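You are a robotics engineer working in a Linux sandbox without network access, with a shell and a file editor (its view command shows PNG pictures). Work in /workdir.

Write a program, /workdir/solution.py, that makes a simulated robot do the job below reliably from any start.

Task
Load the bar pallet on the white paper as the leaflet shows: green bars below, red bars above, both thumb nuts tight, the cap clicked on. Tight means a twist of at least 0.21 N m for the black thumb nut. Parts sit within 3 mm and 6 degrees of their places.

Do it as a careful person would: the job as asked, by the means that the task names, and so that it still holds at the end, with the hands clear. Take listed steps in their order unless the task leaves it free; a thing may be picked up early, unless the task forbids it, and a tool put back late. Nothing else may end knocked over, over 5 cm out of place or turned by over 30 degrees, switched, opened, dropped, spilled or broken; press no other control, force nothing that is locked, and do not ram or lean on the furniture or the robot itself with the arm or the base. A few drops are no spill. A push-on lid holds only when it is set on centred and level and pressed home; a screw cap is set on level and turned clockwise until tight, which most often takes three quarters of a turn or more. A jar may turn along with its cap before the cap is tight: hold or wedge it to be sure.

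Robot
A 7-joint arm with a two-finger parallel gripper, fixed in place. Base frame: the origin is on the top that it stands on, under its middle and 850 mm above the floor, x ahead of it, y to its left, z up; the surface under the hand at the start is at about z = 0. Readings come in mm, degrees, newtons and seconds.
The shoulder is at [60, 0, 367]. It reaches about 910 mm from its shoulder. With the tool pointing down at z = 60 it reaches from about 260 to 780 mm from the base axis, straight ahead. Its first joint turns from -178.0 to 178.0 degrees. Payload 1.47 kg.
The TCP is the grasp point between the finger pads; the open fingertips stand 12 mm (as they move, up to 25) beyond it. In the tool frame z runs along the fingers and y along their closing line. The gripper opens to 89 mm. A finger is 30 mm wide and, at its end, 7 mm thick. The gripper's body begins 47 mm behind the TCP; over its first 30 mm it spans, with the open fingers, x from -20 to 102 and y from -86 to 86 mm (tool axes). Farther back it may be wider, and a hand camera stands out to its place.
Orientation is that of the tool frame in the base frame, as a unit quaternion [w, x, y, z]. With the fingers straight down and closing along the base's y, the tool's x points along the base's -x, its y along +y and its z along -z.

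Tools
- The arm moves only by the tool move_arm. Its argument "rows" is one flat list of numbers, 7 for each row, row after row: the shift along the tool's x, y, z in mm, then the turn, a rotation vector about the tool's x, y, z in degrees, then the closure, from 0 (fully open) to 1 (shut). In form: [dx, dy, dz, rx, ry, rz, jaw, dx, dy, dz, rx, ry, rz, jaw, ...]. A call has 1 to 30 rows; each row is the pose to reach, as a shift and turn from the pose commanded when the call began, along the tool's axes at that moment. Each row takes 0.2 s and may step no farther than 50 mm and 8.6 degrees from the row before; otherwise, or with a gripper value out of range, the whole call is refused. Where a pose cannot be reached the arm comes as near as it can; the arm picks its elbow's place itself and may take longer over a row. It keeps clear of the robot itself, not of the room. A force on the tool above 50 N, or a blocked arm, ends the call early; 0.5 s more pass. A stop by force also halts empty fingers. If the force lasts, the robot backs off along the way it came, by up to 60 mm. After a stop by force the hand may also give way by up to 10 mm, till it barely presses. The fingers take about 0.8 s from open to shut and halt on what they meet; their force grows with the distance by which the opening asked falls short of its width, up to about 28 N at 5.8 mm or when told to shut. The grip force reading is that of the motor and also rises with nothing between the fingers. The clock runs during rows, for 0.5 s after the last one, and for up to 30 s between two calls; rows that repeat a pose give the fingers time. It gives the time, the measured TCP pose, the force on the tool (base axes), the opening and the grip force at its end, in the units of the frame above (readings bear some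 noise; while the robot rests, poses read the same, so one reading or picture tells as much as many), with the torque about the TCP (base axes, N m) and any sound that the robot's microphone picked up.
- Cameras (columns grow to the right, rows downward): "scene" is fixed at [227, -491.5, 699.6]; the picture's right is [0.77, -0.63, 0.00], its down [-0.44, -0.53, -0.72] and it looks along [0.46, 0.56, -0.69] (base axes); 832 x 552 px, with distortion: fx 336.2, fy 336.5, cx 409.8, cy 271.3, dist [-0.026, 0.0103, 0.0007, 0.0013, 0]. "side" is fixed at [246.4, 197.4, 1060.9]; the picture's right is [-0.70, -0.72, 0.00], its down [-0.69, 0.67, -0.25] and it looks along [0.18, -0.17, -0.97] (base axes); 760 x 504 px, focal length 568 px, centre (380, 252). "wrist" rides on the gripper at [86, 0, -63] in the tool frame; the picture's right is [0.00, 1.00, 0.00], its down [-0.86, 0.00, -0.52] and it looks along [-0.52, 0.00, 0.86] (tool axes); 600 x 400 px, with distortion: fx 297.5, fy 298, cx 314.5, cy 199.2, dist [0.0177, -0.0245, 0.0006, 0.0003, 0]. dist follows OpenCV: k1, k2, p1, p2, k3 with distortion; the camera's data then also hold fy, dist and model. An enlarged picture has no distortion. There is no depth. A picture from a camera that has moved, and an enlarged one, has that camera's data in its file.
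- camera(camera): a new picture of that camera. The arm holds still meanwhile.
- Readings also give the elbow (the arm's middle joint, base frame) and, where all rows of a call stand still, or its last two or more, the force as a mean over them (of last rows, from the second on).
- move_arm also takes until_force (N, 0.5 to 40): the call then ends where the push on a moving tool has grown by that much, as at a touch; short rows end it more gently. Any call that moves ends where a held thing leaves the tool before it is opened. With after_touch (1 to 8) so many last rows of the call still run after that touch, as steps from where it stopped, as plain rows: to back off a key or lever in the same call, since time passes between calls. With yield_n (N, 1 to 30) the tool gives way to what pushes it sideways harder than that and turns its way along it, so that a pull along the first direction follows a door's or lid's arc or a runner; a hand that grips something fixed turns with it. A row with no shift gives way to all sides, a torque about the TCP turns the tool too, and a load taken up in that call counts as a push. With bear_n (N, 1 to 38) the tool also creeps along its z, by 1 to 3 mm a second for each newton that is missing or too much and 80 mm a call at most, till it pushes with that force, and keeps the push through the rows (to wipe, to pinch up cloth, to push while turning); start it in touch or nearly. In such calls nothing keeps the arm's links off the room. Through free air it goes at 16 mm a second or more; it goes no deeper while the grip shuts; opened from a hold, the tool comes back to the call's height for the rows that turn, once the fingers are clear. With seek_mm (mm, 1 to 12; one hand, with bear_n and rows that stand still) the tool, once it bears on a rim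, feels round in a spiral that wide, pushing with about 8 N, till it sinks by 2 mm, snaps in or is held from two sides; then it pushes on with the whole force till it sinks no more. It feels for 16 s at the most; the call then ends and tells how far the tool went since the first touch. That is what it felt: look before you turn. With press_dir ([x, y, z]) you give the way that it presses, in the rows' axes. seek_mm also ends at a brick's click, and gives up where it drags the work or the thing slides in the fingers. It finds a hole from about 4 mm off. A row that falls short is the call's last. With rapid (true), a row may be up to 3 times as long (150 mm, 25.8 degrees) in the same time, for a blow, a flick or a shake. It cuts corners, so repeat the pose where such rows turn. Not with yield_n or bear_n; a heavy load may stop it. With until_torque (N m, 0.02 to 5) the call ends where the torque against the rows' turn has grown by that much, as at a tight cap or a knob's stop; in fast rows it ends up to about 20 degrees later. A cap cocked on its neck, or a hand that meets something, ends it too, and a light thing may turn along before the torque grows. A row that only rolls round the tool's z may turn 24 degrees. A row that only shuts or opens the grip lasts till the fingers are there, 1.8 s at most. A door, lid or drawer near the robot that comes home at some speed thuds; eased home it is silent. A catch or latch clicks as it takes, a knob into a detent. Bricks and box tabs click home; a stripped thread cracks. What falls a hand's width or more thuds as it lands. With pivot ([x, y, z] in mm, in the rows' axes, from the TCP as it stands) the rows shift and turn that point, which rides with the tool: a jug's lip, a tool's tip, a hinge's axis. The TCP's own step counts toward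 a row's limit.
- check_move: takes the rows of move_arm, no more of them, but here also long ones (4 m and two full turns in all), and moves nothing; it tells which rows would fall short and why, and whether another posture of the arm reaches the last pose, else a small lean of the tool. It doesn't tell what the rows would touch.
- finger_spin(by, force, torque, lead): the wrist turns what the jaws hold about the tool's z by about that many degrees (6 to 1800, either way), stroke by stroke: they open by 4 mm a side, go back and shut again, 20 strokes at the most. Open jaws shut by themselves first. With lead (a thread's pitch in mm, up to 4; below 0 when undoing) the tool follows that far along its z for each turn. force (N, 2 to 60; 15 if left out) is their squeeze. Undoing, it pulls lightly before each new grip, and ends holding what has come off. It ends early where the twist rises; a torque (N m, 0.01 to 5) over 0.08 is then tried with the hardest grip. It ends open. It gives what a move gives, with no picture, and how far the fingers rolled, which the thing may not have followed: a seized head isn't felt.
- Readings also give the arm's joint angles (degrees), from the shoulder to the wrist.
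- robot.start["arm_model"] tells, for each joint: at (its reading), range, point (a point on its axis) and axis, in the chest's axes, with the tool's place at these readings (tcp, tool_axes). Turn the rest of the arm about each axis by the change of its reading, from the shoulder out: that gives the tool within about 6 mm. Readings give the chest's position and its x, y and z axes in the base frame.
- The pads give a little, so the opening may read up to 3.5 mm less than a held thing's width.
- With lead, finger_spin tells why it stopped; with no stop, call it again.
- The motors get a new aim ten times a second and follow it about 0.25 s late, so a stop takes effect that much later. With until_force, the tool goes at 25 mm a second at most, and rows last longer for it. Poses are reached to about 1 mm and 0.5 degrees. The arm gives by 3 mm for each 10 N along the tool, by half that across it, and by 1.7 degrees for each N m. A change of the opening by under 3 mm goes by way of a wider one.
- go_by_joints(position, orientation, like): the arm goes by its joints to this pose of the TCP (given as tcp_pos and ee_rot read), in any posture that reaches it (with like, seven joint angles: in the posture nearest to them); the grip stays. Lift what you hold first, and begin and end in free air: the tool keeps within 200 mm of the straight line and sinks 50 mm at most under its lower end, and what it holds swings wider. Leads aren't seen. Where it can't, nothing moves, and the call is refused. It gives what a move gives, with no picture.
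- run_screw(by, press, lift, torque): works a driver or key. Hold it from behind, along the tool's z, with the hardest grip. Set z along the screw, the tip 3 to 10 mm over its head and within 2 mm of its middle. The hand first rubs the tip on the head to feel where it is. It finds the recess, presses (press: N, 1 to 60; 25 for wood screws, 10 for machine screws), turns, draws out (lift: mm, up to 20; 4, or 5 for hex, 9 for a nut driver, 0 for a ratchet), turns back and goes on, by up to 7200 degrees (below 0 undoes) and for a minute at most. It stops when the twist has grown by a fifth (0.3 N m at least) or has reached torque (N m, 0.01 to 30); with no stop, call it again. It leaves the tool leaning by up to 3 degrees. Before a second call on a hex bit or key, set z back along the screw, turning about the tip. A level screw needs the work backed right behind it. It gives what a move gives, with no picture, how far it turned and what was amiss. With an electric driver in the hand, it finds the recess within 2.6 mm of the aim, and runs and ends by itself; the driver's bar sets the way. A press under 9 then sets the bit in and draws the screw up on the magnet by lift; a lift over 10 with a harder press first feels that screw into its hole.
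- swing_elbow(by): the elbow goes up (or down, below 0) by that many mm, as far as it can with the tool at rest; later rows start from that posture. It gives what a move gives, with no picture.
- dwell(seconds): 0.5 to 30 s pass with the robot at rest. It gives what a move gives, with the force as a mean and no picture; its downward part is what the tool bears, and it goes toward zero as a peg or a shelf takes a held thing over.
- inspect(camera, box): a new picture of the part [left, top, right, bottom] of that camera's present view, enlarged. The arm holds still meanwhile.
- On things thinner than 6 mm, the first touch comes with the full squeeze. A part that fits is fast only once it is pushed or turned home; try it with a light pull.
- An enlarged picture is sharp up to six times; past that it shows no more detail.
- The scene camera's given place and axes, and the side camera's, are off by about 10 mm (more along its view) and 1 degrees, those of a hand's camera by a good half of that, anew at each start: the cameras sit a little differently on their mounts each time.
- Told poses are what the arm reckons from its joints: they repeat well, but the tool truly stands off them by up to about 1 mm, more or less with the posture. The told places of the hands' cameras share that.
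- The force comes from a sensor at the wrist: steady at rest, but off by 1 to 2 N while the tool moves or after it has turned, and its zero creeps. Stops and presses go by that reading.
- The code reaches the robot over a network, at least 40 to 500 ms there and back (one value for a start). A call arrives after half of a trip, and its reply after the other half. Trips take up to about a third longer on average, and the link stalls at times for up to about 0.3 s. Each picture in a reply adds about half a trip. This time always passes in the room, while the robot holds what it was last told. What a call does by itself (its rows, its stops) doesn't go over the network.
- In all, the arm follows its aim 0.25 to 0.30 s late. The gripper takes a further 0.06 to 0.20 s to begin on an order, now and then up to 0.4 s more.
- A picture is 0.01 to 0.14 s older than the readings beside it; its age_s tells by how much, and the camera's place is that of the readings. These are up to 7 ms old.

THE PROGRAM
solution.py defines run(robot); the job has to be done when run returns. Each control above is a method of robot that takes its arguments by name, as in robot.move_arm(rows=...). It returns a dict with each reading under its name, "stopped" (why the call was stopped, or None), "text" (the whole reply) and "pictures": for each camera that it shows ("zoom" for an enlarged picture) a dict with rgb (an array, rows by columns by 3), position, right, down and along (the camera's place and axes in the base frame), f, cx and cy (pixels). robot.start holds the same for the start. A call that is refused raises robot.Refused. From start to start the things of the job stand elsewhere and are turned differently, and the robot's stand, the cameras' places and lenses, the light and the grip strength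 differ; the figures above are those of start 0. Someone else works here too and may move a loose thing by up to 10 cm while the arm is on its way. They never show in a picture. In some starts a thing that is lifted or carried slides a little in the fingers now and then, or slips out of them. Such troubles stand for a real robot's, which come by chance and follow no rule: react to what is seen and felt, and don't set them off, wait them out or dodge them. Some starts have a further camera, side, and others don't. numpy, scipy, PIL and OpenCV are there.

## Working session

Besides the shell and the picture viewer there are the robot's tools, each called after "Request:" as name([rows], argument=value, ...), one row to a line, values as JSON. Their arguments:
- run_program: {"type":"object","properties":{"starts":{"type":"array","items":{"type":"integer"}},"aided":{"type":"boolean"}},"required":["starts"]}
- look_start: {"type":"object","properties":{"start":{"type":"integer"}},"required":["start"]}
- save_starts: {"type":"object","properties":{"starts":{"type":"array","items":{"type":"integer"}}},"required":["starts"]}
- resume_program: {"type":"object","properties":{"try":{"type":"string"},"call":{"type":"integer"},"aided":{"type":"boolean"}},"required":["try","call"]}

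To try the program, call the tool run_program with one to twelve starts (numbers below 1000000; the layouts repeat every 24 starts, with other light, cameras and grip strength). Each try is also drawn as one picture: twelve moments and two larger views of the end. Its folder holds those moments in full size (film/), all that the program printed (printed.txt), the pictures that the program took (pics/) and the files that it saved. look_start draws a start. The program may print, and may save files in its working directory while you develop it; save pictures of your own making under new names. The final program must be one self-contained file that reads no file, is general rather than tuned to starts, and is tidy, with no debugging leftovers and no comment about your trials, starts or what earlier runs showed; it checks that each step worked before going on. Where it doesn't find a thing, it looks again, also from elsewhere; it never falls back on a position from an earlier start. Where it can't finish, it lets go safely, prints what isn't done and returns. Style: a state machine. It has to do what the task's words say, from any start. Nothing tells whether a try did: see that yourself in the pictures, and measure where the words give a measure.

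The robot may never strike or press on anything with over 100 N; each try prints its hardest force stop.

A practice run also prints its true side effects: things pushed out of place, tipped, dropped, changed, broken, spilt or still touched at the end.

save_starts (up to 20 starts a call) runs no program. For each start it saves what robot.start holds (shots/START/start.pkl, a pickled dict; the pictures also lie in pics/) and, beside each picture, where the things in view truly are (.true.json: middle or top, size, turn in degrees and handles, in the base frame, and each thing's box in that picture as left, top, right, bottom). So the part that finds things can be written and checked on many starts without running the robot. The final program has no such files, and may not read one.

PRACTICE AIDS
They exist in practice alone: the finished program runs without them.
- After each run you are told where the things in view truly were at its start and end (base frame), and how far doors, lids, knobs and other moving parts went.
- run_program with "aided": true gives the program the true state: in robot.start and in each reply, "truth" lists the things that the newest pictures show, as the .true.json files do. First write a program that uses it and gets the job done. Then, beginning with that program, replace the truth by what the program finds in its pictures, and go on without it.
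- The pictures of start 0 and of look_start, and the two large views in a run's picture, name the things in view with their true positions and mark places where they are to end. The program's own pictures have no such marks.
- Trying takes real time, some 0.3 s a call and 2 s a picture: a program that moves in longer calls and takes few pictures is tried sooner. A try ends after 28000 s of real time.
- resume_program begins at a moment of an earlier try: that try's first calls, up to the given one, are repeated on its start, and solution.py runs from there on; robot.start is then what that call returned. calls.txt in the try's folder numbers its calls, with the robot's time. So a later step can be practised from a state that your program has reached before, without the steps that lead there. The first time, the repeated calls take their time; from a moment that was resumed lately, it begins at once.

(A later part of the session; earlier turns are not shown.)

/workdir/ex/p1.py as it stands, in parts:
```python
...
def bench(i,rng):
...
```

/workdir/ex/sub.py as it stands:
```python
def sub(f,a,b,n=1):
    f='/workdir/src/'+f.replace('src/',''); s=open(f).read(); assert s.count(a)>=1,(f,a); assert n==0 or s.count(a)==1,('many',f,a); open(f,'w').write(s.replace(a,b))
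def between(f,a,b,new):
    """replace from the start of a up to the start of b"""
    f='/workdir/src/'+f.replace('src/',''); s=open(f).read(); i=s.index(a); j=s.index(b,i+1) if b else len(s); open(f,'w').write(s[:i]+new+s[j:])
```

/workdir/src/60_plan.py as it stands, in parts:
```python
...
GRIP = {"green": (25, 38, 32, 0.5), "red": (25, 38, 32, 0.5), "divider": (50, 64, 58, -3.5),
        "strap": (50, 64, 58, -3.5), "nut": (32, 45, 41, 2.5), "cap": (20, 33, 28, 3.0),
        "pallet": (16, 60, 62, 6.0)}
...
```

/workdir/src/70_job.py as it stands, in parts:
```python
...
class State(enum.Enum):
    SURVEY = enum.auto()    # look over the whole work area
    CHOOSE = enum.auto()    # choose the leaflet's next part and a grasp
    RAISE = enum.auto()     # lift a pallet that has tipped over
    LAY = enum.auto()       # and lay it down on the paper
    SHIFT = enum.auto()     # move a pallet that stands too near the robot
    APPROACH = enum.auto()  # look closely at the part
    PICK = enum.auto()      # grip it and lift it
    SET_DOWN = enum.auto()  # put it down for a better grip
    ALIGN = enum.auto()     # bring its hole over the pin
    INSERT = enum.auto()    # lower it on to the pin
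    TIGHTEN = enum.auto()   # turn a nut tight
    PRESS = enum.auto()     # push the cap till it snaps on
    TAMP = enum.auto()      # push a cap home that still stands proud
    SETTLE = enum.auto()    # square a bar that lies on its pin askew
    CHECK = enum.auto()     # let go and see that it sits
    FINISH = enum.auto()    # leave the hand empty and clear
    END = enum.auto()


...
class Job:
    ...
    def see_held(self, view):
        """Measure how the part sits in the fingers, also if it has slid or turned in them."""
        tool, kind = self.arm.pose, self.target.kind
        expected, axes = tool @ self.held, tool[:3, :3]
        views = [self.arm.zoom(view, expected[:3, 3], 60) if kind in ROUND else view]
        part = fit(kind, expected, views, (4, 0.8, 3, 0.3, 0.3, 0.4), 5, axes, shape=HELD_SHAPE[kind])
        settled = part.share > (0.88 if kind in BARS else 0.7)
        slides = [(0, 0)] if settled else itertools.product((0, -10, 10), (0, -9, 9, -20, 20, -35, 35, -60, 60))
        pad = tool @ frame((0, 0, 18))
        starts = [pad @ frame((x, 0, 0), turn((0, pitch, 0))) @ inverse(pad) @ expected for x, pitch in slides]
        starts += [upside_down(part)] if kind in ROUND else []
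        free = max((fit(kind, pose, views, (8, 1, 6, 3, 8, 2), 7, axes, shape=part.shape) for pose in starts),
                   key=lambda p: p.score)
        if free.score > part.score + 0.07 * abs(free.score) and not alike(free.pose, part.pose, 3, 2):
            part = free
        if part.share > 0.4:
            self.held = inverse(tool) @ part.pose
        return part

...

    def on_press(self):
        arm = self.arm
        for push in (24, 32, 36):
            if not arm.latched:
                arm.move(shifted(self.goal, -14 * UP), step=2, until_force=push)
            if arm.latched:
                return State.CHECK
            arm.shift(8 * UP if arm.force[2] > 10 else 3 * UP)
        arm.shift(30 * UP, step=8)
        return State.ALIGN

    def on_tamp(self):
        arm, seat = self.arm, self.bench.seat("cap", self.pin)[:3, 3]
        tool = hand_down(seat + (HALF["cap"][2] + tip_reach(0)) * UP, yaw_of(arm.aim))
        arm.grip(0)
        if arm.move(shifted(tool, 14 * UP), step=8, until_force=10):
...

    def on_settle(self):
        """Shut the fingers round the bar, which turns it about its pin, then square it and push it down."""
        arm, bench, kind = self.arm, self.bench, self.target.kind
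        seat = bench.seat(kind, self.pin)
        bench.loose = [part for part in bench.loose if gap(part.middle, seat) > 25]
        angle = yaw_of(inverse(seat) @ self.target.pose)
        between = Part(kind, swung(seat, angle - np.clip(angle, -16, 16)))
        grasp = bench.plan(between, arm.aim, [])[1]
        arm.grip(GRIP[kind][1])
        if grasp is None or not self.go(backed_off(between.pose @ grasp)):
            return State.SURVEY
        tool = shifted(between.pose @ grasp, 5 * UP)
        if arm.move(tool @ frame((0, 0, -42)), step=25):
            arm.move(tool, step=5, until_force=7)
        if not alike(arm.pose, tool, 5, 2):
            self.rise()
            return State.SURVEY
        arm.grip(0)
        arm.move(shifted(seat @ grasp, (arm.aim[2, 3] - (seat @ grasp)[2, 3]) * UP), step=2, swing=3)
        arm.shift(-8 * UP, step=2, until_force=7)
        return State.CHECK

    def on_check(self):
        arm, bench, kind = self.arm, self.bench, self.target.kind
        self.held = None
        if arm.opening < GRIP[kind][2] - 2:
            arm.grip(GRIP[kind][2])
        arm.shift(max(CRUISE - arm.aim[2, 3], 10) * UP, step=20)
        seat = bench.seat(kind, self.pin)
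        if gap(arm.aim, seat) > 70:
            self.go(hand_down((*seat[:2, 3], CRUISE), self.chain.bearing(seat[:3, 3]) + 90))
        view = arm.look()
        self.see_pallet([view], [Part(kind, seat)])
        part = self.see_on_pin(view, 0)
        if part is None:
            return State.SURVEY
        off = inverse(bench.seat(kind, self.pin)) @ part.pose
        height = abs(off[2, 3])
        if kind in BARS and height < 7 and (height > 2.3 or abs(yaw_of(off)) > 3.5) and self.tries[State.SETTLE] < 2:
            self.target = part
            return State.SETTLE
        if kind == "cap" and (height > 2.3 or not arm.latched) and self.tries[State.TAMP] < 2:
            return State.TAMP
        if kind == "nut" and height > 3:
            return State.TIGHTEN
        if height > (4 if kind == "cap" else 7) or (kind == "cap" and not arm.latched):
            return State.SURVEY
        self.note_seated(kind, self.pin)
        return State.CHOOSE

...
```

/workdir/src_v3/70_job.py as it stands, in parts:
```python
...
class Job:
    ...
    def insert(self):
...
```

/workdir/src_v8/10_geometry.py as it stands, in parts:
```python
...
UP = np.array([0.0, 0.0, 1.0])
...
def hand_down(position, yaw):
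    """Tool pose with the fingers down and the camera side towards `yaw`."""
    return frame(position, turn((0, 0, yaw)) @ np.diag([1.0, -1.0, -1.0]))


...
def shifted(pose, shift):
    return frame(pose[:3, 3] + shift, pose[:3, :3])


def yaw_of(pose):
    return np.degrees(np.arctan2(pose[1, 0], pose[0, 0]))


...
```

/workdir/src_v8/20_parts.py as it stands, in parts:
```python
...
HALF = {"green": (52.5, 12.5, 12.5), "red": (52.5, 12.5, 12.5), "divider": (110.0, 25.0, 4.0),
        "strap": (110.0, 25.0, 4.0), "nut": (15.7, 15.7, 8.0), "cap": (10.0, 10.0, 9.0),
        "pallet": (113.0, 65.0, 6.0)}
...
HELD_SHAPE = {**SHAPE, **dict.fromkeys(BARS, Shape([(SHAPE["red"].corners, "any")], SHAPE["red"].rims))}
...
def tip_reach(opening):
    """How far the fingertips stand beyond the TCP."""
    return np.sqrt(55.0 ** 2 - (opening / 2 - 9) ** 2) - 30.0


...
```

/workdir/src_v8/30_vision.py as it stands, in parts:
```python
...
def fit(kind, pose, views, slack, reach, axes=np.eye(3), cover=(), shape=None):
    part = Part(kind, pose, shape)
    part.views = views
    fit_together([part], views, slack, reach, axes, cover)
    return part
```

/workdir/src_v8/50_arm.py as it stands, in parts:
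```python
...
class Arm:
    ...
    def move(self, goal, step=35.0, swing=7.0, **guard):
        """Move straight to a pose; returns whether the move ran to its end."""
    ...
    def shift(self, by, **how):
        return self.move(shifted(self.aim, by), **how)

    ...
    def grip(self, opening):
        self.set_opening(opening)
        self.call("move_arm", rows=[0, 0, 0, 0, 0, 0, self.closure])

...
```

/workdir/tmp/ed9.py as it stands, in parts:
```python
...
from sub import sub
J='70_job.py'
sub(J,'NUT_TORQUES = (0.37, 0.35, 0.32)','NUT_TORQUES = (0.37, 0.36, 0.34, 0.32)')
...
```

```bash
cd /workdir; cat > tmp/ed10.py <<'E'
import sys; sys.path.insert(0,'ex')
from sub import sub,between
J='70_job.py'
sub(J,'''    TAMP = enum.auto()      # push a cap home that still stands proud
''','')
sub(J,'''        part = fit(kind, expected, views, (4, 0.8, 3, 0.3, 0.3, 0.4), 5, axes, shape=HELD_SHAPE[kind])
''','''        part = max((fit(kind, expected, views, (4, 0.8, 3, 0.3, 0.3, 0.4), reach, axes, shape=HELD_SHAPE[kind])
                    for reach in (5, 2)), key=lambda p: p.score)
''')
s=open('src/'+J).read()
a=s.index('    def on_press(self):'); b=s.index('    def on_settle(self):')
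s=s[:a]+'''    def on_press(self):
        """Let go of the cap, which would slide in the grip, and push it home with the shut fingertips."""
        arm, seat = self.arm, self.bench.seat("cap", self.pin)[:3, 3]
        top = hand_down(seat + (HALF["cap"][2] + tip_reach(0)) * UP, yaw_of(arm.aim))
        if self.held is not None:
            self.held = None
            arm.grip(GRIP["cap"][2])
            arm.shift(30 * UP, step=10)
        arm.grip(0)
        if arm.move(shifted(top, 14 * UP), step=8, until_force=10):
            arm.move(shifted(top, -14 * UP), step=2, until_force=28 if self.tries[State.PRESS] == 1 else 33)
        arm.shift(20 * UP, step=10)
        return State.CHECK

'''+s[b:]
open('src/'+J,'w').write(s)
sub(J,'''        if kind == "cap" and (height > 2.3 or not arm.latched) and self.tries[State.TAMP] < 2:
            return State.TAMP
''','''        if kind == "cap" and (height > 2.5 or not arm.latched) and self.tries[State.PRESS] % 3:
            return State.PRESS
''')
E
python3 tmp/ed10.py; ./build.sh; grep -n "TAMP" src/*.py; for s in 69 80 88 97; do awk '/^TAMP/{t=1} t{print} /^CHECK/{if(t)exit}' runs/028_start$s/log.txt | cut -c1-140; done
```

```text
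2253 solution.py
TAMP cap
   #766 1601s move_a [250.1 142.8 164.9] F [ 0.  -0.1 -0.5] o 0.0    
   #767 1603s move_a [248.7 141.8 133. ] F [ 0.1 -0.1  0.6] o 0.0 {'until_force': 10}   
   #768 1606s move_a [249.5 142.4 121.5] F [-0.6 -0.2  2.1] o 0.0 {'until_force': 30}  STOP stopped in row 12: touchw's line, as far along a
   #769 1608s move_a [248.6 142.2 141. ] F [ 0.3  0.5 -0.5] o 0.0    
CHECK cap
TAMP cap
   #637 1257s move_a [246.2 142.7 156.3] F [-0.2 -0.2  0.1] o 0.0    
   #638 1259s move_a [246.5 142.  131.5] F [0.2 0.1 0.3] o 0.0 {'until_force': 10}   
   #639 1262s move_a [247.6 142.7 121.2] F [-0.2  0.   2.5] o 0.0 {'until_force': 30}  STOP stopped in row 11: touchw's line, as far along a
   #640 1263s move_a [246.  141.6 140.9] F [-0.2  0.3 -0.3] o 0.0    
CHECK cap
TAMP cap
   #528 1181s move_a [250.  148.1 157.1] F [-0.1  0.   0.2] o 0.0    
   #529 1183s move_a [251.6 148.2 133.5] F [0.1 0.1 0. ] o 0.0 {'until_force': 10}   
   #530 1186s move_a [252.2 148.6 121.7] F [-1.  -0.5  2.8] o 0.0 {'until_force': 30}  STOP stopped in row 12: touchw's line, as far along a
   #531 1188s move_a [251.8 148.2 141.1] F [-0.1 -0.2  0. ] o 0.0    
CHECK cap
TAMP cap
   #687 1334s move_a [240.1 214.6 164.3] F [ 0.   0.3 -0.2] o 0.0    
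   #688 1336s move_a [240.1 217.6 134.2] F [ 0.  -0.3  0. ] o 0.0 {'until_force': 10}   
   #689 1339s move_a [240.6 218.  121.3] F [-0.4 -0.7  2.3] o 0.0 {'until_force': 30}  STOP stopped in row 13: touchw's line, as far along a
   #690 1340s move_a [240.1 217.3 141. ] F [ 0.1 -0.1 -0.4] o 0.0    
CHECK cap
```

Request:
run_program(starts=[99,100,101,102,103,104,105,106,107,108,109,110])

```text
start 99: the program ran to its end; ended at 1317 s after 1455 calls; force stops 2, the hardest at 50 N; side effects: none; picture: runs/029_start99/film.png
truly, at the start (base frame, mm): green anodised bar middle [214.0, 60.0, 17.0], turned -89.0 degrees; green anodised bar middle [214.0, 10.0, 17.0], turned -91.0 degrees; green anodised bar middle [214.0, -40.0, 17.0], turned -90.0 degrees; green anodised bar middle [223.0, -156.0, 17.0], turned -88.0 degrees; green anodised bar middle [272.0, -244.0, 13.0], turned -56.0 degrees; red anodised bar middle [429.0, -40.0, 13.0], turned 179.0 degrees; red anodised bar middle [347.0, 240.0, 13.0], turned 137.0 degrees; red anodised bar middle [346.0, -40.0, 17.0], turned -90.0 degrees; red anodised bar middle [346.0, -90.0, 17.0], turned -88.0 degrees; red anodised bar middle [346.0, -140.0, 17.0], turned -91.0 degrees; yellow divider middle [513.0, 415.0, 22.0], turned -90.0 degrees; white strap middle [513.0, 165.0, 20.0], turned -90.0 degrees; black thumb nut middle [436.0, 196.0, 16.0], turned 78.0 degrees; black thumb nut middle [251.0, 469.0, 8.0], turned -145.0 degrees; blue cap middle [404.0, 49.0, 16.0], turned -99.0 degrees; strap board middle [485.0, 290.0, 8.0], turned -90.0 degrees
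truly, at the end (base frame, mm): green anodised bar middle [207.0, 208.0, 25.0], turned 82.0 degrees; green anodised bar middle [202.0, 167.0, 25.0], turned -97.0 degrees; green anodised bar middle [223.0, 330.0, 25.0], turned -98.0 degrees; green anodised bar middle [212.0, 249.0, 25.0], turned -97.0 degrees; green anodised bar middle [218.0, 289.0, 25.0], turned 83.0 degrees; red anodised bar middle [201.0, 167.0, 58.0], turned -98.0 degrees; red anodised bar middle [207.0, 208.0, 58.0], turned 81.0 degrees; red anodised bar middle [223.0, 329.0, 57.0], turned -98.0 degrees; red anodised bar middle [212.0, 248.0, 58.0], turned -98.0 degrees; red anodised bar middle [218.0, 288.0, 58.0], turned 84.0 degrees; yellow divider middle [212.0, 248.0, 43.0], turned -98.0 degrees; white strap middle [213.0, 249.0, 74.0], turned -97.0 degrees; black thumb nut middle [188.0, 169.0, 86.0], turned 36.0 degrees; black thumb nut middle [210.0, 331.0, 86.0], turned -33.0 degrees; blue cap middle [378.0, 55.0, 13.0], turned -101.0 degrees; bar tray middle [280.0, -40.0, 5.0], turned -90.0 degrees
truly, parts that move: feeder ram slides from 0 (shut) to 124 (open) mm: 0 at the start, 0 to 0 on the way, 0 at the end
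Not done. Still to put on: 1 x cap

start 100: the program ran to its end; ended at 1157 s after 450 calls; force stops 0; side effects: none; picture: runs/029_start100/film.png
truly, at the start (base frame, mm): green anodised bar middle [214.0, 260.0, 17.0], turned -89.0 degrees; green anodised bar middle [262.0, 56.0, 17.0], turned -94.0 degrees; green anodised bar middle [214.0, 160.0, 17.0], turned -90.0 degrees; green anodised bar middle [462.0, 130.0, 13.0], turned -163.0 degrees; green anodised bar middle [338.0, 114.0, 17.0], turned -90.0 degrees; red anodised bar middle [346.0, 260.0, 17.0], turned -91.0 degrees; red anodised bar middle [537.0, 159.0, 13.0], turned 1.0 degrees; red anodised bar middle [341.0, 185.0, 17.0], turned -54.0 degrees; red anodised bar middle [221.0, -34.0, 13.0], turned -179.0 degrees; red anodised bar middle [440.0, -42.0, 13.0], turned 124.0 degrees; yellow divider middle [513.0, 615.0, 22.0], turned -90.0 degrees; white strap middle [513.0, 365.0, 20.0], turned -90.0 degrees; black thumb nut middle [374.0, 428.0, 8.0], turned -121.0 degrees; black thumb nut middle [403.0, 580.0, 8.0], turned -131.0 degrees; blue cap middle [347.0, 602.0, 9.0], turned -20.0 degrees; bar tray middle [280.0, 160.0, 5.0], turned -90.0 degrees
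truly, at the end (base frame, mm): green anodised bar middle [220.0, 451.0, 25.0], turned -93.0 degrees; green anodised bar middle [222.0, 533.0, 25.0], turned -92.0 degrees; green anodised bar middle [218.0, 369.0, 25.0], turned -91.0 degrees; green anodised bar middle [219.0, 410.0, 25.0], turned 88.0 degrees; green anodised bar middle [221.0, 492.0, 25.0], turned 90.0 degrees; red anodised bar middle [220.0, 410.0, 58.0], turned 90.0 degrees; red anodised bar middle [222.0, 491.0, 58.0], turned 90.0 degrees; red anodised bar middle [220.0, 451.0, 58.0], turned -93.0 degrees; red anodised bar middle [223.0, 532.0, 58.0], turned -91.0 degrees; red anodised bar middle [218.0, 369.0, 58.0], turned -91.0 degrees; yellow divider middle [220.0, 451.0, 43.0], turned -91.0 degrees; white strap middle [220.0, 451.0, 74.0], turned -91.0 degrees; black thumb nut middle [204.0, 369.0, 86.0], turned -94.0 degrees; black thumb nut middle [208.0, 533.0, 86.0], turned -160.0 degrees; blue cap middle [206.0, 451.0, 88.0], turned 130.0 degrees; bar pallet middle [220.0, 450.0, 46.0], turned -92.0 degrees
Done: the pallet is loaded, both nuts are tight and the cap has clicked on.

start 101: the program ran to its end; ended at 1326 s after 586 calls; force stops 0; side effects: none; picture: runs/029_start101/film.png
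truly, at the start (base frame, mm): green anodised bar middle [326.0, 32.0, 17.0], turned -136.0 degrees; green anodised bar middle [290.0, -2.0, 17.0], turned -138.0 degrees; green anodised bar middle [111.0, -179.0, 13.0], turned 69.0 degrees; green anodised bar middle [217.0, -70.0, 17.0], turned -139.0 degrees; green anodised bar middle [181.0, -105.0, 17.0], turned -136.0 degrees; red anodised bar middle [417.0, -64.0, 17.0], turned -138.0 degrees; red anodised bar middle [355.0, -319.0, 13.0], turned 152.0 degrees; red anodised bar middle [326.0, -149.0, 17.0], turned 80.0 degrees; red anodised bar middle [262.0, -197.0, 17.0], turned 33.0 degrees; red anodised bar middle [553.0, -301.0, 13.0], turned -129.0 degrees; yellow divider middle [797.0, 69.0, 22.0], turned -134.0 degrees; white strap middle [622.0, -109.0, 20.0], turned -134.0 degrees; black thumb nut middle [536.0, 85.0, 8.0], turned -44.0 degrees; black thumb nut middle [605.0, 51.0, 8.0], turned -41.0 degrees; blue cap middle [463.0, -270.0, 9.0], turned 34.0 degrees; pallet leaflet middle [784.0, -178.0, 133.0], turned -137.0 degrees
truly, at the end (base frame, mm): green anodised bar middle [446.0, 130.0, 25.0], turned 32.0 degrees; green anodised bar middle [517.0, 172.0, 25.0], turned 32.0 degrees; green anodised bar middle [412.0, 109.0, 25.0], turned -149.0 degrees; green anodised bar middle [482.0, 151.0, 25.0], turned -149.0 degrees; green anodised bar middle [551.0, 193.0, 25.0], turned -149.0 degrees; red anodised bar middle [446.0, 129.0, 58.0], turned 33.0 degrees; red anodised bar middle [481.0, 151.0, 58.0], turned -149.0 degrees; red anodised bar middle [517.0, 171.0, 58.0], turned 29.0 degrees; red anodised bar middle [552.0, 193.0, 58.0], turned -149.0 degrees; red anodised bar middle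 [411.0, 109.0, 58.0], turned -149.0 degrees; yellow divider middle [482.0, 151.0, 43.0], turned -149.0 degrees; white strap middle [481.0, 151.0, 74.0], turned -149.0 degrees; black thumb nut middle [404.0, 120.0, 86.0], turned 45.0 degrees; black thumb nut middle [544.0, 205.0, 87.0], turned 52.0 degrees; blue cap middle [474.0, 162.0, 88.0], turned 62.0 degrees; bar pallet middle [481.0, 151.0, 46.0], turned -149.0 degrees
Done: the pallet is loaded, both nuts are tight and the cap has clicked on.

start 102: the program ran to its end; ended at 1677 s after 735 calls; force stops 0; side effects: none; picture: runs/029_start102/film.png
truly, at the start (base frame, mm): green anodised bar middle [325.0, -23.0, 17.0], turned -51.0 degrees; green anodised bar middle [431.0, -306.0, 13.0], turned -67.0 degrees; green anodised bar middle [392.0, -89.0, 17.0], turned -45.0 degrees; green anodised bar middle [427.0, -124.0, 17.0], turned -47.0 degrees; green anodised bar middle [588.0, -166.0, 13.0], turned -146.0 degrees; red anodised bar middle [597.0, 96.0, 13.0], turned 75.0 degrees; red anodised bar middle [450.0, 39.0, 17.0], turned -45.0 degrees; red anodised bar middle [485.0, 4.0, 17.0], turned -45.0 degrees; red anodised bar middle [716.0, -8.0, 13.0], turned -42.0 degrees; red anodised bar middle [556.0, -66.0, 17.0], turned -46.0 degrees; yellow divider middle [301.0, 441.0, 22.0], turned -47.0 degrees; white strap middle [472.0, 259.0, 20.0], turned -47.0 degrees; black thumb nut middle [334.0, 181.0, 9.0], turned -74.0 degrees; black thumb nut middle [275.0, 253.0, 8.0], turned -24.0 degrees; blue cap middle [174.0, 370.0, 9.0], turned -117.0 degrees; bar pallet middle [335.0, 104.0, 49.0], turned -48.0 degrees
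truly, at the end (base frame, mm): green anodised bar middle [294.0, 138.0, 25.0], turned 128.0 degrees; green anodised bar middle [269.0, 169.0, 25.0], turned -50.0 degrees; green anodised bar middle [320.0, 106.0, 25.0], turned -50.0 degrees; green anodised bar middle [243.0, 201.0, 25.0], turned 130.0 degrees; green anodised bar middle [217.0, 232.0, 25.0], turned -51.0 degrees; red anodised bar middle [217.0, 233.0, 58.0], turned -51.0 degrees; red anodised bar middle [295.0, 138.0, 58.0], turned 127.0 degrees; red anodised bar middle [243.0, 201.0, 58.0], turned 131.0 degrees; red anodised bar middle [320.0, 106.0, 58.0], turned -51.0 degrees; red anodised bar middle [268.0, 169.0, 58.0], turned -51.0 degrees; yellow divider middle [269.0, 170.0, 43.0], turned -51.0 degrees; white strap middle [269.0, 170.0, 74.0], turned -51.0 degrees; black thumb nut middle [310.0, 97.0, 86.0], turned 45.0 degrees; black thumb nut middle [206.0, 224.0, 86.0], turned -149.0 degrees; blue cap middle [258.0, 161.0, 88.0], turned 74.0 degrees; bar pallet middle [269.0, 169.0, 46.0], turned -51.0 degrees
truly, parts that move: feeder ram slides from 0 (shut) to 124 (open) mm: 0 at the start, 0 to 0 on the way, 0 at the end
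Done: the pallet is loaded, both nuts are tight and the cap has clicked on.

start 103: the program ran to its end; ended at 1159 s after 536 calls; force stops 0; side effects: none; picture: runs/029_start103/film.png
truly, at the start (base frame, mm): green anodised bar middle [214.0, 160.0, 17.0], turned -89.0 degrees; green anodised bar middle [214.0, 110.0, 17.0], turned -91.0 degrees; green anodised bar middle [176.0, -130.0, 13.0], turned 89.0 degrees; green anodised bar middle [214.0, 10.0, 17.0], turned -92.0 degrees; green anodised bar middle [204.0, -47.0, 17.0], turned -95.0 degrees; red anodised bar middle [364.0, 113.0, 17.0], turned 27.0 degrees; red anodised bar middle [590.0, 39.0, 13.0], turned 63.0 degrees; red anodised bar middle [368.0, 286.0, 13.0], turned -151.0 degrees; red anodised bar middle [389.0, -8.0, 17.0], turned -6.0 degrees; red anodised bar middle [493.0, -94.0, 13.0], turned 88.0 degrees; yellow divider middle [517.0, 514.0, 22.0], turned -90.0 degrees; white strap middle [517.0, 264.0, 20.0], turned -90.0 degrees; black thumb nut middle [360.0, 382.0, 8.0], turned -112.0 degrees; black thumb nut middle [430.0, 396.0, 16.0], turned -176.0 degrees; blue cap middle [452.0, 190.0, 17.0], turned -3.0 degrees; desk computer middle [323.0, -325.0, 224.0], turned -90.0 degrees
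truly, at the end (base frame, mm): green anodised bar middle [220.0, 354.0, 24.0], turned -89.0 degrees; green anodised bar middle [220.0, 436.0, 24.0], turned -90.0 degrees; green anodised bar middle [219.0, 395.0, 24.0], turned 91.0 degrees; green anodised bar middle [220.0, 313.0, 24.0], turned 89.0 degrees; green anodised bar middle [220.0, 272.0, 24.0], turned -90.0 degrees; red anodised bar middle [219.0, 354.0, 57.0], turned -90.0 degrees; red anodised bar middle [219.0, 435.0, 57.0], turned -90.0 degrees; red anodised bar middle [220.0, 313.0, 57.0], turned 91.0 degrees; red anodised bar middle [219.0, 272.0, 57.0], turned -90.0 degrees; red anodised bar middle [220.0, 395.0, 57.0], turned 91.0 degrees; yellow divider middle [219.0, 354.0, 42.0], turned -90.0 degrees; white strap middle [220.0, 354.0, 74.0], turned -90.0 degrees; black thumb nut middle [206.0, 272.0, 86.0], turned 155.0 degrees; black thumb nut middle [205.0, 436.0, 86.0], turned -59.0 degrees; blue cap middle [206.0, 354.0, 88.0], turned 148.0 degrees; bar pallet middle [220.0, 354.0, 46.0], turned -90.0 degrees
truly, parts that move: feeder ram slides from 0 (shut) to 124 (open) mm: 0 at the start, 0 to 0 on the way, 0 at the end
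Done: the pallet is loaded, both nuts are tight and the cap has clicked on.

start 104: the program ran to its end; ended at 1477 s after 763 calls; force stops 0; side effects: none; picture: runs/029_start104/film.png
truly, at the start (base frame, mm): green anodised bar middle [327.0, -23.0, 17.0], turned -53.0 degrees; green anodised bar middle [356.0, -54.0, 17.0], turned -46.0 degrees; green anodised bar middle [383.0, -283.0, 13.0], turned 176.0 degrees; green anodised bar middle [427.0, -124.0, 17.0], turned -47.0 degrees; green anodised bar middle [491.0, -136.0, 17.0], turned -45.0 degrees; red anodised bar middle [414.0, 75.0, 16.0], turned -46.0 degrees; red anodised bar middle [411.0, 212.0, 21.0], turned -56.0 degrees; red anodised bar middle [485.0, 4.0, 17.0], turned -45.0 degrees; red anodised bar middle [520.0, -31.0, 17.0], turned -43.0 degrees; red anodised bar middle [613.0, -147.0, 13.0], turned -78.0 degrees; yellow divider middle [282.0, 444.0, 22.0], turned -45.0 degrees; white strap middle [498.0, 306.0, 12.0], turned -45.0 degrees; black thumb nut middle [432.0, 185.0, 16.0], turned -152.0 degrees; black thumb nut middle [616.0, 109.0, 8.0], turned -5.0 degrees; blue cap middle [118.0, 312.0, 9.0], turned -45.0 degrees; bar pallet middle [322.0, 115.0, 53.0], turned -55.0 degrees
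truly, at the end (base frame, mm): green anodised bar middle [282.0, 112.0, 25.0], turned 129.0 degrees; green anodised bar middle [204.0, 207.0, 25.0], turned -50.0 degrees; green anodised bar middle [230.0, 175.0, 25.0], turned 131.0 degrees; green anodised bar middle [257.0, 144.0, 25.0], turned -51.0 degrees; green anodised bar middle [309.0, 82.0, 25.0], turned -50.0 degrees; red anodised bar middle [230.0, 176.0, 58.0], turned 128.0 degrees; red anodised bar middle [257.0, 144.0, 58.0], turned -50.0 degrees; red anodised bar middle [283.0, 113.0, 58.0], turned 131.0 degrees; red anodised bar middle [309.0, 81.0, 58.0], turned -50.0 degrees; red anodised bar middle [204.0, 206.0, 58.0], turned -51.0 degrees; yellow divider middle [257.0, 144.0, 43.0], turned -50.0 degrees; white strap middle [256.0, 144.0, 74.0], turned -50.0 degrees; black thumb nut middle [298.0, 72.0, 86.0], turned -22.0 degrees; black thumb nut middle [193.0, 198.0, 86.0], turned -24.0 degrees; blue cap middle [245.0, 135.0, 88.0], turned -34.0 degrees; bar pallet middle [256.0, 144.0, 46.0], turned -50.0 degrees
truly, parts that move: feeder ram slides from 0 (shut) to 124 (open) mm: 0 at the start, 0 to 0 on the way, 0 at the end
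Done: the pallet is loaded, both nuts are tight and the cap has clicked on.

start 105: the program ran to its end; ended at 1103 s after 453 calls; force stops 0; side effects: none; picture: runs/029_start105/film.png
truly, at the start (base frame, mm): green anodised bar middle [260.0, -214.0, 17.0], turned -179.0 degrees; green anodised bar middle [-56.0, -209.0, 13.0], turned 16.0 degrees; green anodised bar middle [160.0, -214.0, 17.0], turned 180.0 degrees; green anodised bar middle [110.0, -214.0, 17.0], turned 178.0 degrees; green anodised bar middle [-30.0, -469.0, 13.0], turned -124.0 degrees; red anodised bar middle [260.0, -346.0, 17.0], turned 179.0 degrees; red anodised bar middle [71.0, -502.0, 13.0], turned -164.0 degrees; red anodised bar middle [197.0, -490.0, 13.0], turned -21.0 degrees; red anodised bar middle [110.0, -346.0, 17.0], turned -178.0 degrees; red anodised bar middle [60.0, -346.0, 17.0], turned 179.0 degrees; yellow divider middle [615.0, -513.0, 22.0], turned 180.0 degrees; white strap middle [365.0, -513.0, 20.0], turned 180.0 degrees; black thumb nut middle [445.0, -372.0, 8.0], turned 137.0 degrees; black thumb nut middle [502.0, -351.0, 8.0], turned 82.0 degrees; blue cap middle [341.0, -357.0, 9.0], turned -35.0 degrees; bar pallet middle [452.0, -218.0, 46.0], turned 180.0 degrees
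truly, at the end (base frame, mm): green anodised bar middle [453.0, -212.0, 25.0], turned 173.0 degrees; green anodised bar middle [494.0, -217.0, 25.0], turned -5.0 degrees; green anodised bar middle [371.0, -204.0, 25.0], turned 175.0 degrees; green anodised bar middle [535.0, -221.0, 25.0], turned 174.0 degrees; green anodised bar middle [412.0, -209.0, 25.0], turned -5.0 degrees; red anodised bar middle [412.0, -209.0, 58.0], turned -5.0 degrees; red anodised bar middle [535.0, -222.0, 58.0], turned 175.0 degrees; red anodised bar middle [494.0, -218.0, 58.0], turned -6.0 degrees; red anodised bar middle [372.0, -204.0, 58.0], turned 174.0 degrees; red anodised bar middle [453.0, -212.0, 58.0], turned 172.0 degrees; yellow divider middle [453.0, -213.0, 43.0], turned 174.0 degrees; white strap middle [454.0, -213.0, 74.0], turned 174.0 degrees; black thumb nut middle [373.0, -190.0, 86.0], turned 102.0 degrees; black thumb nut middle [536.0, -208.0, 86.0], turned -168.0 degrees; blue cap middle [455.0, -199.0, 88.0], turned -101.0 degrees; bar pallet middle [453.0, -213.0, 46.0], turned 174.0 degrees
Done: the pallet is loaded, both nuts are tight and the cap has clicked on.

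start 106: the program ran to its end; ended at 1006 s after 451 calls; force stops 0; side effects: none; picture: runs/029_start106/film.png
truly, at the start (base frame, mm): green anodised bar middle [260.0, -214.0, 17.0], turned -179.0 degrees; green anodised bar middle [210.0, -214.0, 17.0], turned 179.0 degrees; green anodised bar middle [160.0, -214.0, 17.0], turned 180.0 degrees; green anodised bar middle [110.0, -214.0, 17.0], turned 178.0 degrees; green anodised bar middle [-33.0, -344.0, 13.0], turned -58.0 degrees; red anodised bar middle [571.0, -367.0, 13.0], turned 122.0 degrees; red anodised bar middle [109.0, -429.0, 13.0], turned -90.0 degrees; red anodised bar middle [160.0, -346.0, 17.0], turned 180.0 degrees; red anodised bar middle [110.0, -346.0, 17.0], turned -178.0 degrees; red anodised bar middle [203.0, -498.0, 13.0], turned 174.0 degrees; yellow divider middle [615.0, -513.0, 22.0], turned 180.0 degrees; white strap middle [365.0, -513.0, 20.0], turned 180.0 degrees; black thumb nut middle [418.0, -370.0, 8.0], turned 102.0 degrees; black thumb nut middle [273.0, -398.0, 12.0], turned 70.0 degrees; blue cap middle [294.0, -446.0, 17.0], turned -114.0 degrees; bar pallet middle [452.0, -218.0, 46.0], turned 180.0 degrees
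truly, at the end (base frame, mm): green anodised bar middle [411.0, -220.0, 25.0], turned -3.0 degrees; green anodised bar middle [493.0, -222.0, 25.0], turned -1.0 degrees; green anodised bar middle [370.0, -218.0, 25.0], turned 178.0 degrees; green anodised bar middle [533.0, -223.0, 25.0], turned 178.0 degrees; green anodised bar middle [452.0, -221.0, 25.0], turned 177.0 degrees; red anodised bar middle [533.0, -224.0, 58.0], turned 178.0 degrees; red anodised bar middle [410.0, -221.0, 58.0], turned 0.0 degrees; red anodised bar middle [370.0, -219.0, 58.0], turned 179.0 degrees; red anodised bar middle [451.0, -221.0, 58.0], turned 176.0 degrees; red anodised bar middle [492.0, -223.0, 58.0], turned 0.0 degrees; yellow divider middle [451.0, -222.0, 43.0], turned 178.0 degrees; white strap middle [452.0, -222.0, 74.0], turned 178.0 degrees; black thumb nut middle [534.0, -210.0, 86.0], turned 170.0 degrees; black thumb nut middle [370.0, -205.0, 86.0], turned 128.0 degrees; blue cap middle [452.0, -207.0, 88.0], turned 159.0 degrees; bar pallet middle [452.0, -221.0, 46.0], turned 178.0 degrees
Done: the pallet is loaded, both nuts are tight and the cap has clicked on.

start 107: the program ran to its end; ended at 1081 s after 528 calls; force stops 0; side effects: none; picture: runs/029_start107/film.png
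truly, at the start (base frame, mm): green anodised bar middle [334.0, 44.0, 17.0], turned -133.0 degrees; green anodised bar middle [300.0, 8.0, 17.0], turned -135.0 degrees; green anodised bar middle [265.0, -28.0, 17.0], turned -134.0 degrees; green anodised bar middle [230.0, -64.0, 17.0], turned -136.0 degrees; green anodised bar middle [177.0, -227.0, 13.0], turned -179.0 degrees; red anodised bar middle [429.0, -48.0, 17.0], turned -135.0 degrees; red anodised bar middle [395.0, -84.0, 17.0], turned -133.0 degrees; red anodised bar middle [455.0, -253.0, 13.0], turned -74.0 degrees; red anodised bar middle [325.0, -156.0, 17.0], turned -132.0 degrees; red anodised bar middle [291.0, -192.0, 17.0], turned -135.0 degrees; yellow divider middle [798.0, 64.0, 22.0], turned -135.0 degrees; white strap middle [621.0, -112.0, 20.0], turned -135.0 degrees; black thumb nut middle [583.0, 61.0, 8.0], turned 173.0 degrees; black thumb nut middle [640.0, 142.0, 8.0], turned 22.0 degrees; blue cap middle [519.0, -12.0, 9.0], turned 102.0 degrees; bar pallet middle [474.0, 165.0, 46.0], turned -135.0 degrees
truly, at the end (base frame, mm): green anodised bar middle [476.0, 156.0, 25.0], turned -144.0 degrees; green anodised bar middle [509.0, 181.0, 25.0], turned 38.0 degrees; green anodised bar middle [543.0, 205.0, 25.0], turned -143.0 degrees; green anodised bar middle [412.0, 106.0, 25.0], turned -142.0 degrees; green anodised bar middle [444.0, 131.0, 25.0], turned 36.0 degrees; red anodised bar middle [444.0, 131.0, 58.0], turned 38.0 degrees; red anodised bar middle [510.0, 180.0, 58.0], turned 38.0 degrees; red anodised bar middle [412.0, 106.0, 58.0], turned -142.0 degrees; red anodised bar middle [477.0, 156.0, 58.0], turned -143.0 degrees; red anodised bar middle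 [542.0, 205.0, 58.0], turned -143.0 degrees; yellow divider middle [477.0, 156.0, 43.0], turned -143.0 degrees; white strap middle [476.0, 156.0, 74.0], turned -143.0 degrees; black thumb nut middle [403.0, 118.0, 86.0], turned 89.0 degrees; black thumb nut middle [534.0, 216.0, 86.0], turned 123.0 degrees; blue cap middle [468.0, 167.0, 88.0], turned -165.0 degrees; bar pallet middle [477.0, 156.0, 46.0], turned -143.0 degrees
Done: the pallet is loaded, both nuts are tight and the cap has clicked on.

start 108: the program ran to its end; ended at 1247 s after 608 calls; force stops 1, the hardest at 50 N; side effects: none; picture: runs/029_start108/film.png
truly, at the start (base frame, mm): green anodised bar middle [321.0, -18.0, 17.0], turned -44.0 degrees; green anodised bar middle [356.0, -54.0, 17.0], turned -46.0 degrees; green anodised bar middle [539.0, -197.0, 13.0], turned 161.0 degrees; green anodised bar middle [465.0, -156.0, 17.0], turned -56.0 degrees; green anodised bar middle [697.0, -23.0, 13.0], turned -178.0 degrees; red anodised bar middle [416.0, 75.0, 16.0], turned -46.0 degrees; red anodised bar middle [450.0, 40.0, 17.0], turned -44.0 degrees; red anodised bar middle [485.0, 4.0, 17.0], turned -45.0 degrees; red anodised bar middle [520.0, -31.0, 17.0], turned -43.0 degrees; red anodised bar middle [615.0, 84.0, 13.0], turned -131.0 degrees; yellow divider middle [281.0, 444.0, 22.0], turned -45.0 degrees; white strap middle [458.0, 267.0, 20.0], turned -45.0 degrees; black thumb nut middle [322.0, 251.0, 8.0], turned -97.0 degrees; black thumb nut middle [109.0, 310.0, 8.0], turned -29.0 degrees; blue cap middle [337.0, 214.0, 10.0], turned -136.0 degrees; bar pallet middle [309.0, 95.0, 52.0], turned -33.0 degrees
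truly, at the end (base frame, mm): green anodised bar middle [202.0, 247.0, 25.0], turned -71.0 degrees; green anodised bar middle [228.0, 169.0, 25.0], turned -71.0 degrees; green anodised bar middle [242.0, 131.0, 25.0], turned 108.0 degrees; green anodised bar middle [215.0, 208.0, 25.0], turned 109.0 degrees; green anodised bar middle [255.0, 92.0, 25.0], turned -72.0 degrees; red anodised bar middle [229.0, 169.0, 58.0], turned -71.0 degrees; red anodised bar middle [215.0, 208.0, 58.0], turned 108.0 degrees; red anodised bar middle [242.0, 130.0, 58.0], turned 108.0 degrees; red anodised bar middle [202.0, 247.0, 58.0], turned -71.0 degrees; red anodised bar middle [254.0, 92.0, 58.0], turned -71.0 degrees; yellow divider middle [228.0, 169.0, 43.0], turned -71.0 degrees; white strap middle [228.0, 170.0, 74.0], turned -71.0 degrees; black thumb nut middle [189.0, 243.0, 86.0], turned -84.0 degrees; black thumb nut middle [242.0, 87.0, 86.0], turned -12.0 degrees; blue cap middle [215.0, 165.0, 88.0], turned -163.0 degrees; bar pallet middle [229.0, 169.0, 46.0], turned -71.0 degrees
truly, parts that move: feeder ram slides from 0 (shut) to 124 (open) mm: 0 at the start, 0 to 0 on the way, 0 at the end
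Done: the pallet is loaded, both nuts are tight and the cap has clicked on.

start 109: the program ran to its end; ended at 1023 s after 510 calls; force stops 0; side effects: none; picture: runs/029_start109/film.png
truly, at the start (base frame, mm): green anodised bar middle [214.0, 260.0, 17.0], turned -89.0 degrees; green anodised bar middle [324.0, 47.0, 17.0], turned 92.0 degrees; green anodised bar middle [214.0, 160.0, 17.0], turned -90.0 degrees; green anodised bar middle [214.0, 110.0, 17.0], turned -92.0 degrees; green anodised bar middle [191.0, -16.0, 13.0], turned -127.0 degrees; red anodised bar middle [361.0, 474.0, 13.0], turned 20.0 degrees; red anodised bar middle [494.0, 128.0, 13.0], turned -14.0 degrees; red anodised bar middle [346.0, 160.0, 17.0], turned -90.0 degrees; red anodised bar middle [358.0, 246.0, 17.0], turned -135.0 degrees; red anodised bar middle [356.0, -53.0, 13.0], turned 111.0 degrees; yellow divider middle [519.0, 609.0, 22.0], turned -90.0 degrees; white strap middle [520.0, 359.0, 20.0], turned -90.0 degrees; black thumb nut middle [361.0, 588.0, 8.0], turned -26.0 degrees; black thumb nut middle [447.0, 304.0, 16.0], turned 44.0 degrees; blue cap middle [400.0, 377.0, 9.0], turned -97.0 degrees; bar tray middle [280.0, 160.0, 5.0], turned -90.0 degrees
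truly, at the end (base frame, mm): green anodised bar middle [209.0, 411.0, 25.0], turned 83.0 degrees; green anodised bar middle [217.0, 492.0, 25.0], turned 85.0 degrees; green anodised bar middle [206.0, 370.0, 25.0], turned -95.0 degrees; green anodised bar middle [214.0, 452.0, 25.0], turned -95.0 degrees; green anodised bar middle [222.0, 533.0, 25.0], turned -95.0 degrees; red anodised bar middle [205.0, 370.0, 58.0], turned -95.0 degrees; red anodised bar middle [210.0, 411.0, 58.0], turned 83.0 degrees; red anodised bar middle [213.0, 451.0, 58.0], turned -98.0 degrees; red anodised bar middle [221.0, 533.0, 58.0], turned -161.0 degrees; red anodised bar middle [218.0, 492.0, 58.0], turned 85.0 degrees; yellow divider middle [214.0, 451.0, 43.0], turned -96.0 degrees; white strap middle [214.0, 452.0, 74.0], turned -96.0 degrees; black thumb nut middle [208.0, 534.0, 86.0], turned -34.0 degrees; black thumb nut middle [192.0, 371.0, 86.0], turned -27.0 degrees; blue cap middle [200.0, 453.0, 88.0], turned -73.0 degrees; bar pallet middle [214.0, 451.0, 46.0], turned -96.0 degrees
Done: the pallet is loaded, both nuts are tight and the cap has clicked on.

start 110: the program ran to its end; ended at 1184 s after 559 calls; force stops 0; side effects: none; picture: runs/029_start110/film.png
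truly, at the start (base frame, mm): green anodised bar middle [194.0, -109.0, 17.0], turned -134.0 degrees; green anodised bar middle [158.0, -144.0, 17.0], turned -136.0 degrees; green anodised bar middle [123.0, -180.0, 17.0], turned -135.0 degrees; green anodised bar middle [88.0, -215.0, 17.0], turned -137.0 degrees; green anodised bar middle [52.0, -250.0, 17.0], turned -134.0 degrees; red anodised bar middle [287.0, -202.0, 17.0], turned -136.0 degrees; red anodised bar middle [252.0, -238.0, 17.0], turned -134.0 degrees; red anodised bar middle [173.0, -322.0, 17.0], turned 179.0 degrees; red anodised bar middle [280.0, -448.0, 13.0], turned -40.0 degrees; red anodised bar middle [16.0, -354.0, 13.0], turned 170.0 degrees; yellow divider middle [656.0, -69.0, 22.0], turned -135.0 degrees; white strap middle [479.0, -246.0, 20.0], turned -135.0 degrees; black thumb nut middle [477.0, -36.0, 8.0], turned 47.0 degrees; black thumb nut middle [394.0, -155.0, 8.0], turned -34.0 degrees; blue cap middle [485.0, 106.0, 9.0], turned -45.0 degrees; pallet leaflet middle [684.0, -306.0, 133.0], turned -144.0 degrees
truly, at the end (base frame, mm): green anodised bar middle [326.0, -17.0, 25.0], turned 44.0 degrees; green anodised bar middle [296.0, -46.0, 25.0], turned -135.0 degrees; green anodised bar middle [411.0, 70.0, 25.0], turned -135.0 degrees; green anodised bar middle [354.0, 12.0, 25.0], turned -134.0 degrees; green anodised bar middle [383.0, 40.0, 25.0], turned 46.0 degrees; red anodised bar middle [326.0, -17.0, 58.0], turned 43.0 degrees; red anodised bar middle [383.0, 40.0, 58.0], turned 45.0 degrees; red anodised bar middle [412.0, 70.0, 58.0], turned -133.0 degrees; red anodised bar middle [354.0, 13.0, 58.0], turned -134.0 degrees; red anodised bar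 middle [296.0, -46.0, 58.0], turned -135.0 degrees; yellow divider middle [354.0, 12.0, 43.0], turned -135.0 degrees; white strap middle [354.0, 12.0, 74.0], turned -135.0 degrees; black thumb nut middle [286.0, -36.0, 86.0], turned -117.0 degrees; black thumb nut middle [402.0, 80.0, 86.0], turned -81.0 degrees; blue cap middle [344.0, 22.0, 88.0], turned -60.0 degrees; bar pallet middle [354.0, 12.0, 46.0], turned -135.0 degrees
truly, parts that move: feeder ram slides from 0 (shut) to 124 (open) mm: 0 at the start, 0 to 0 on the way, 0 at the end
Done: the pallet is loaded, both nuts are tight and the cap has clicked on.
```

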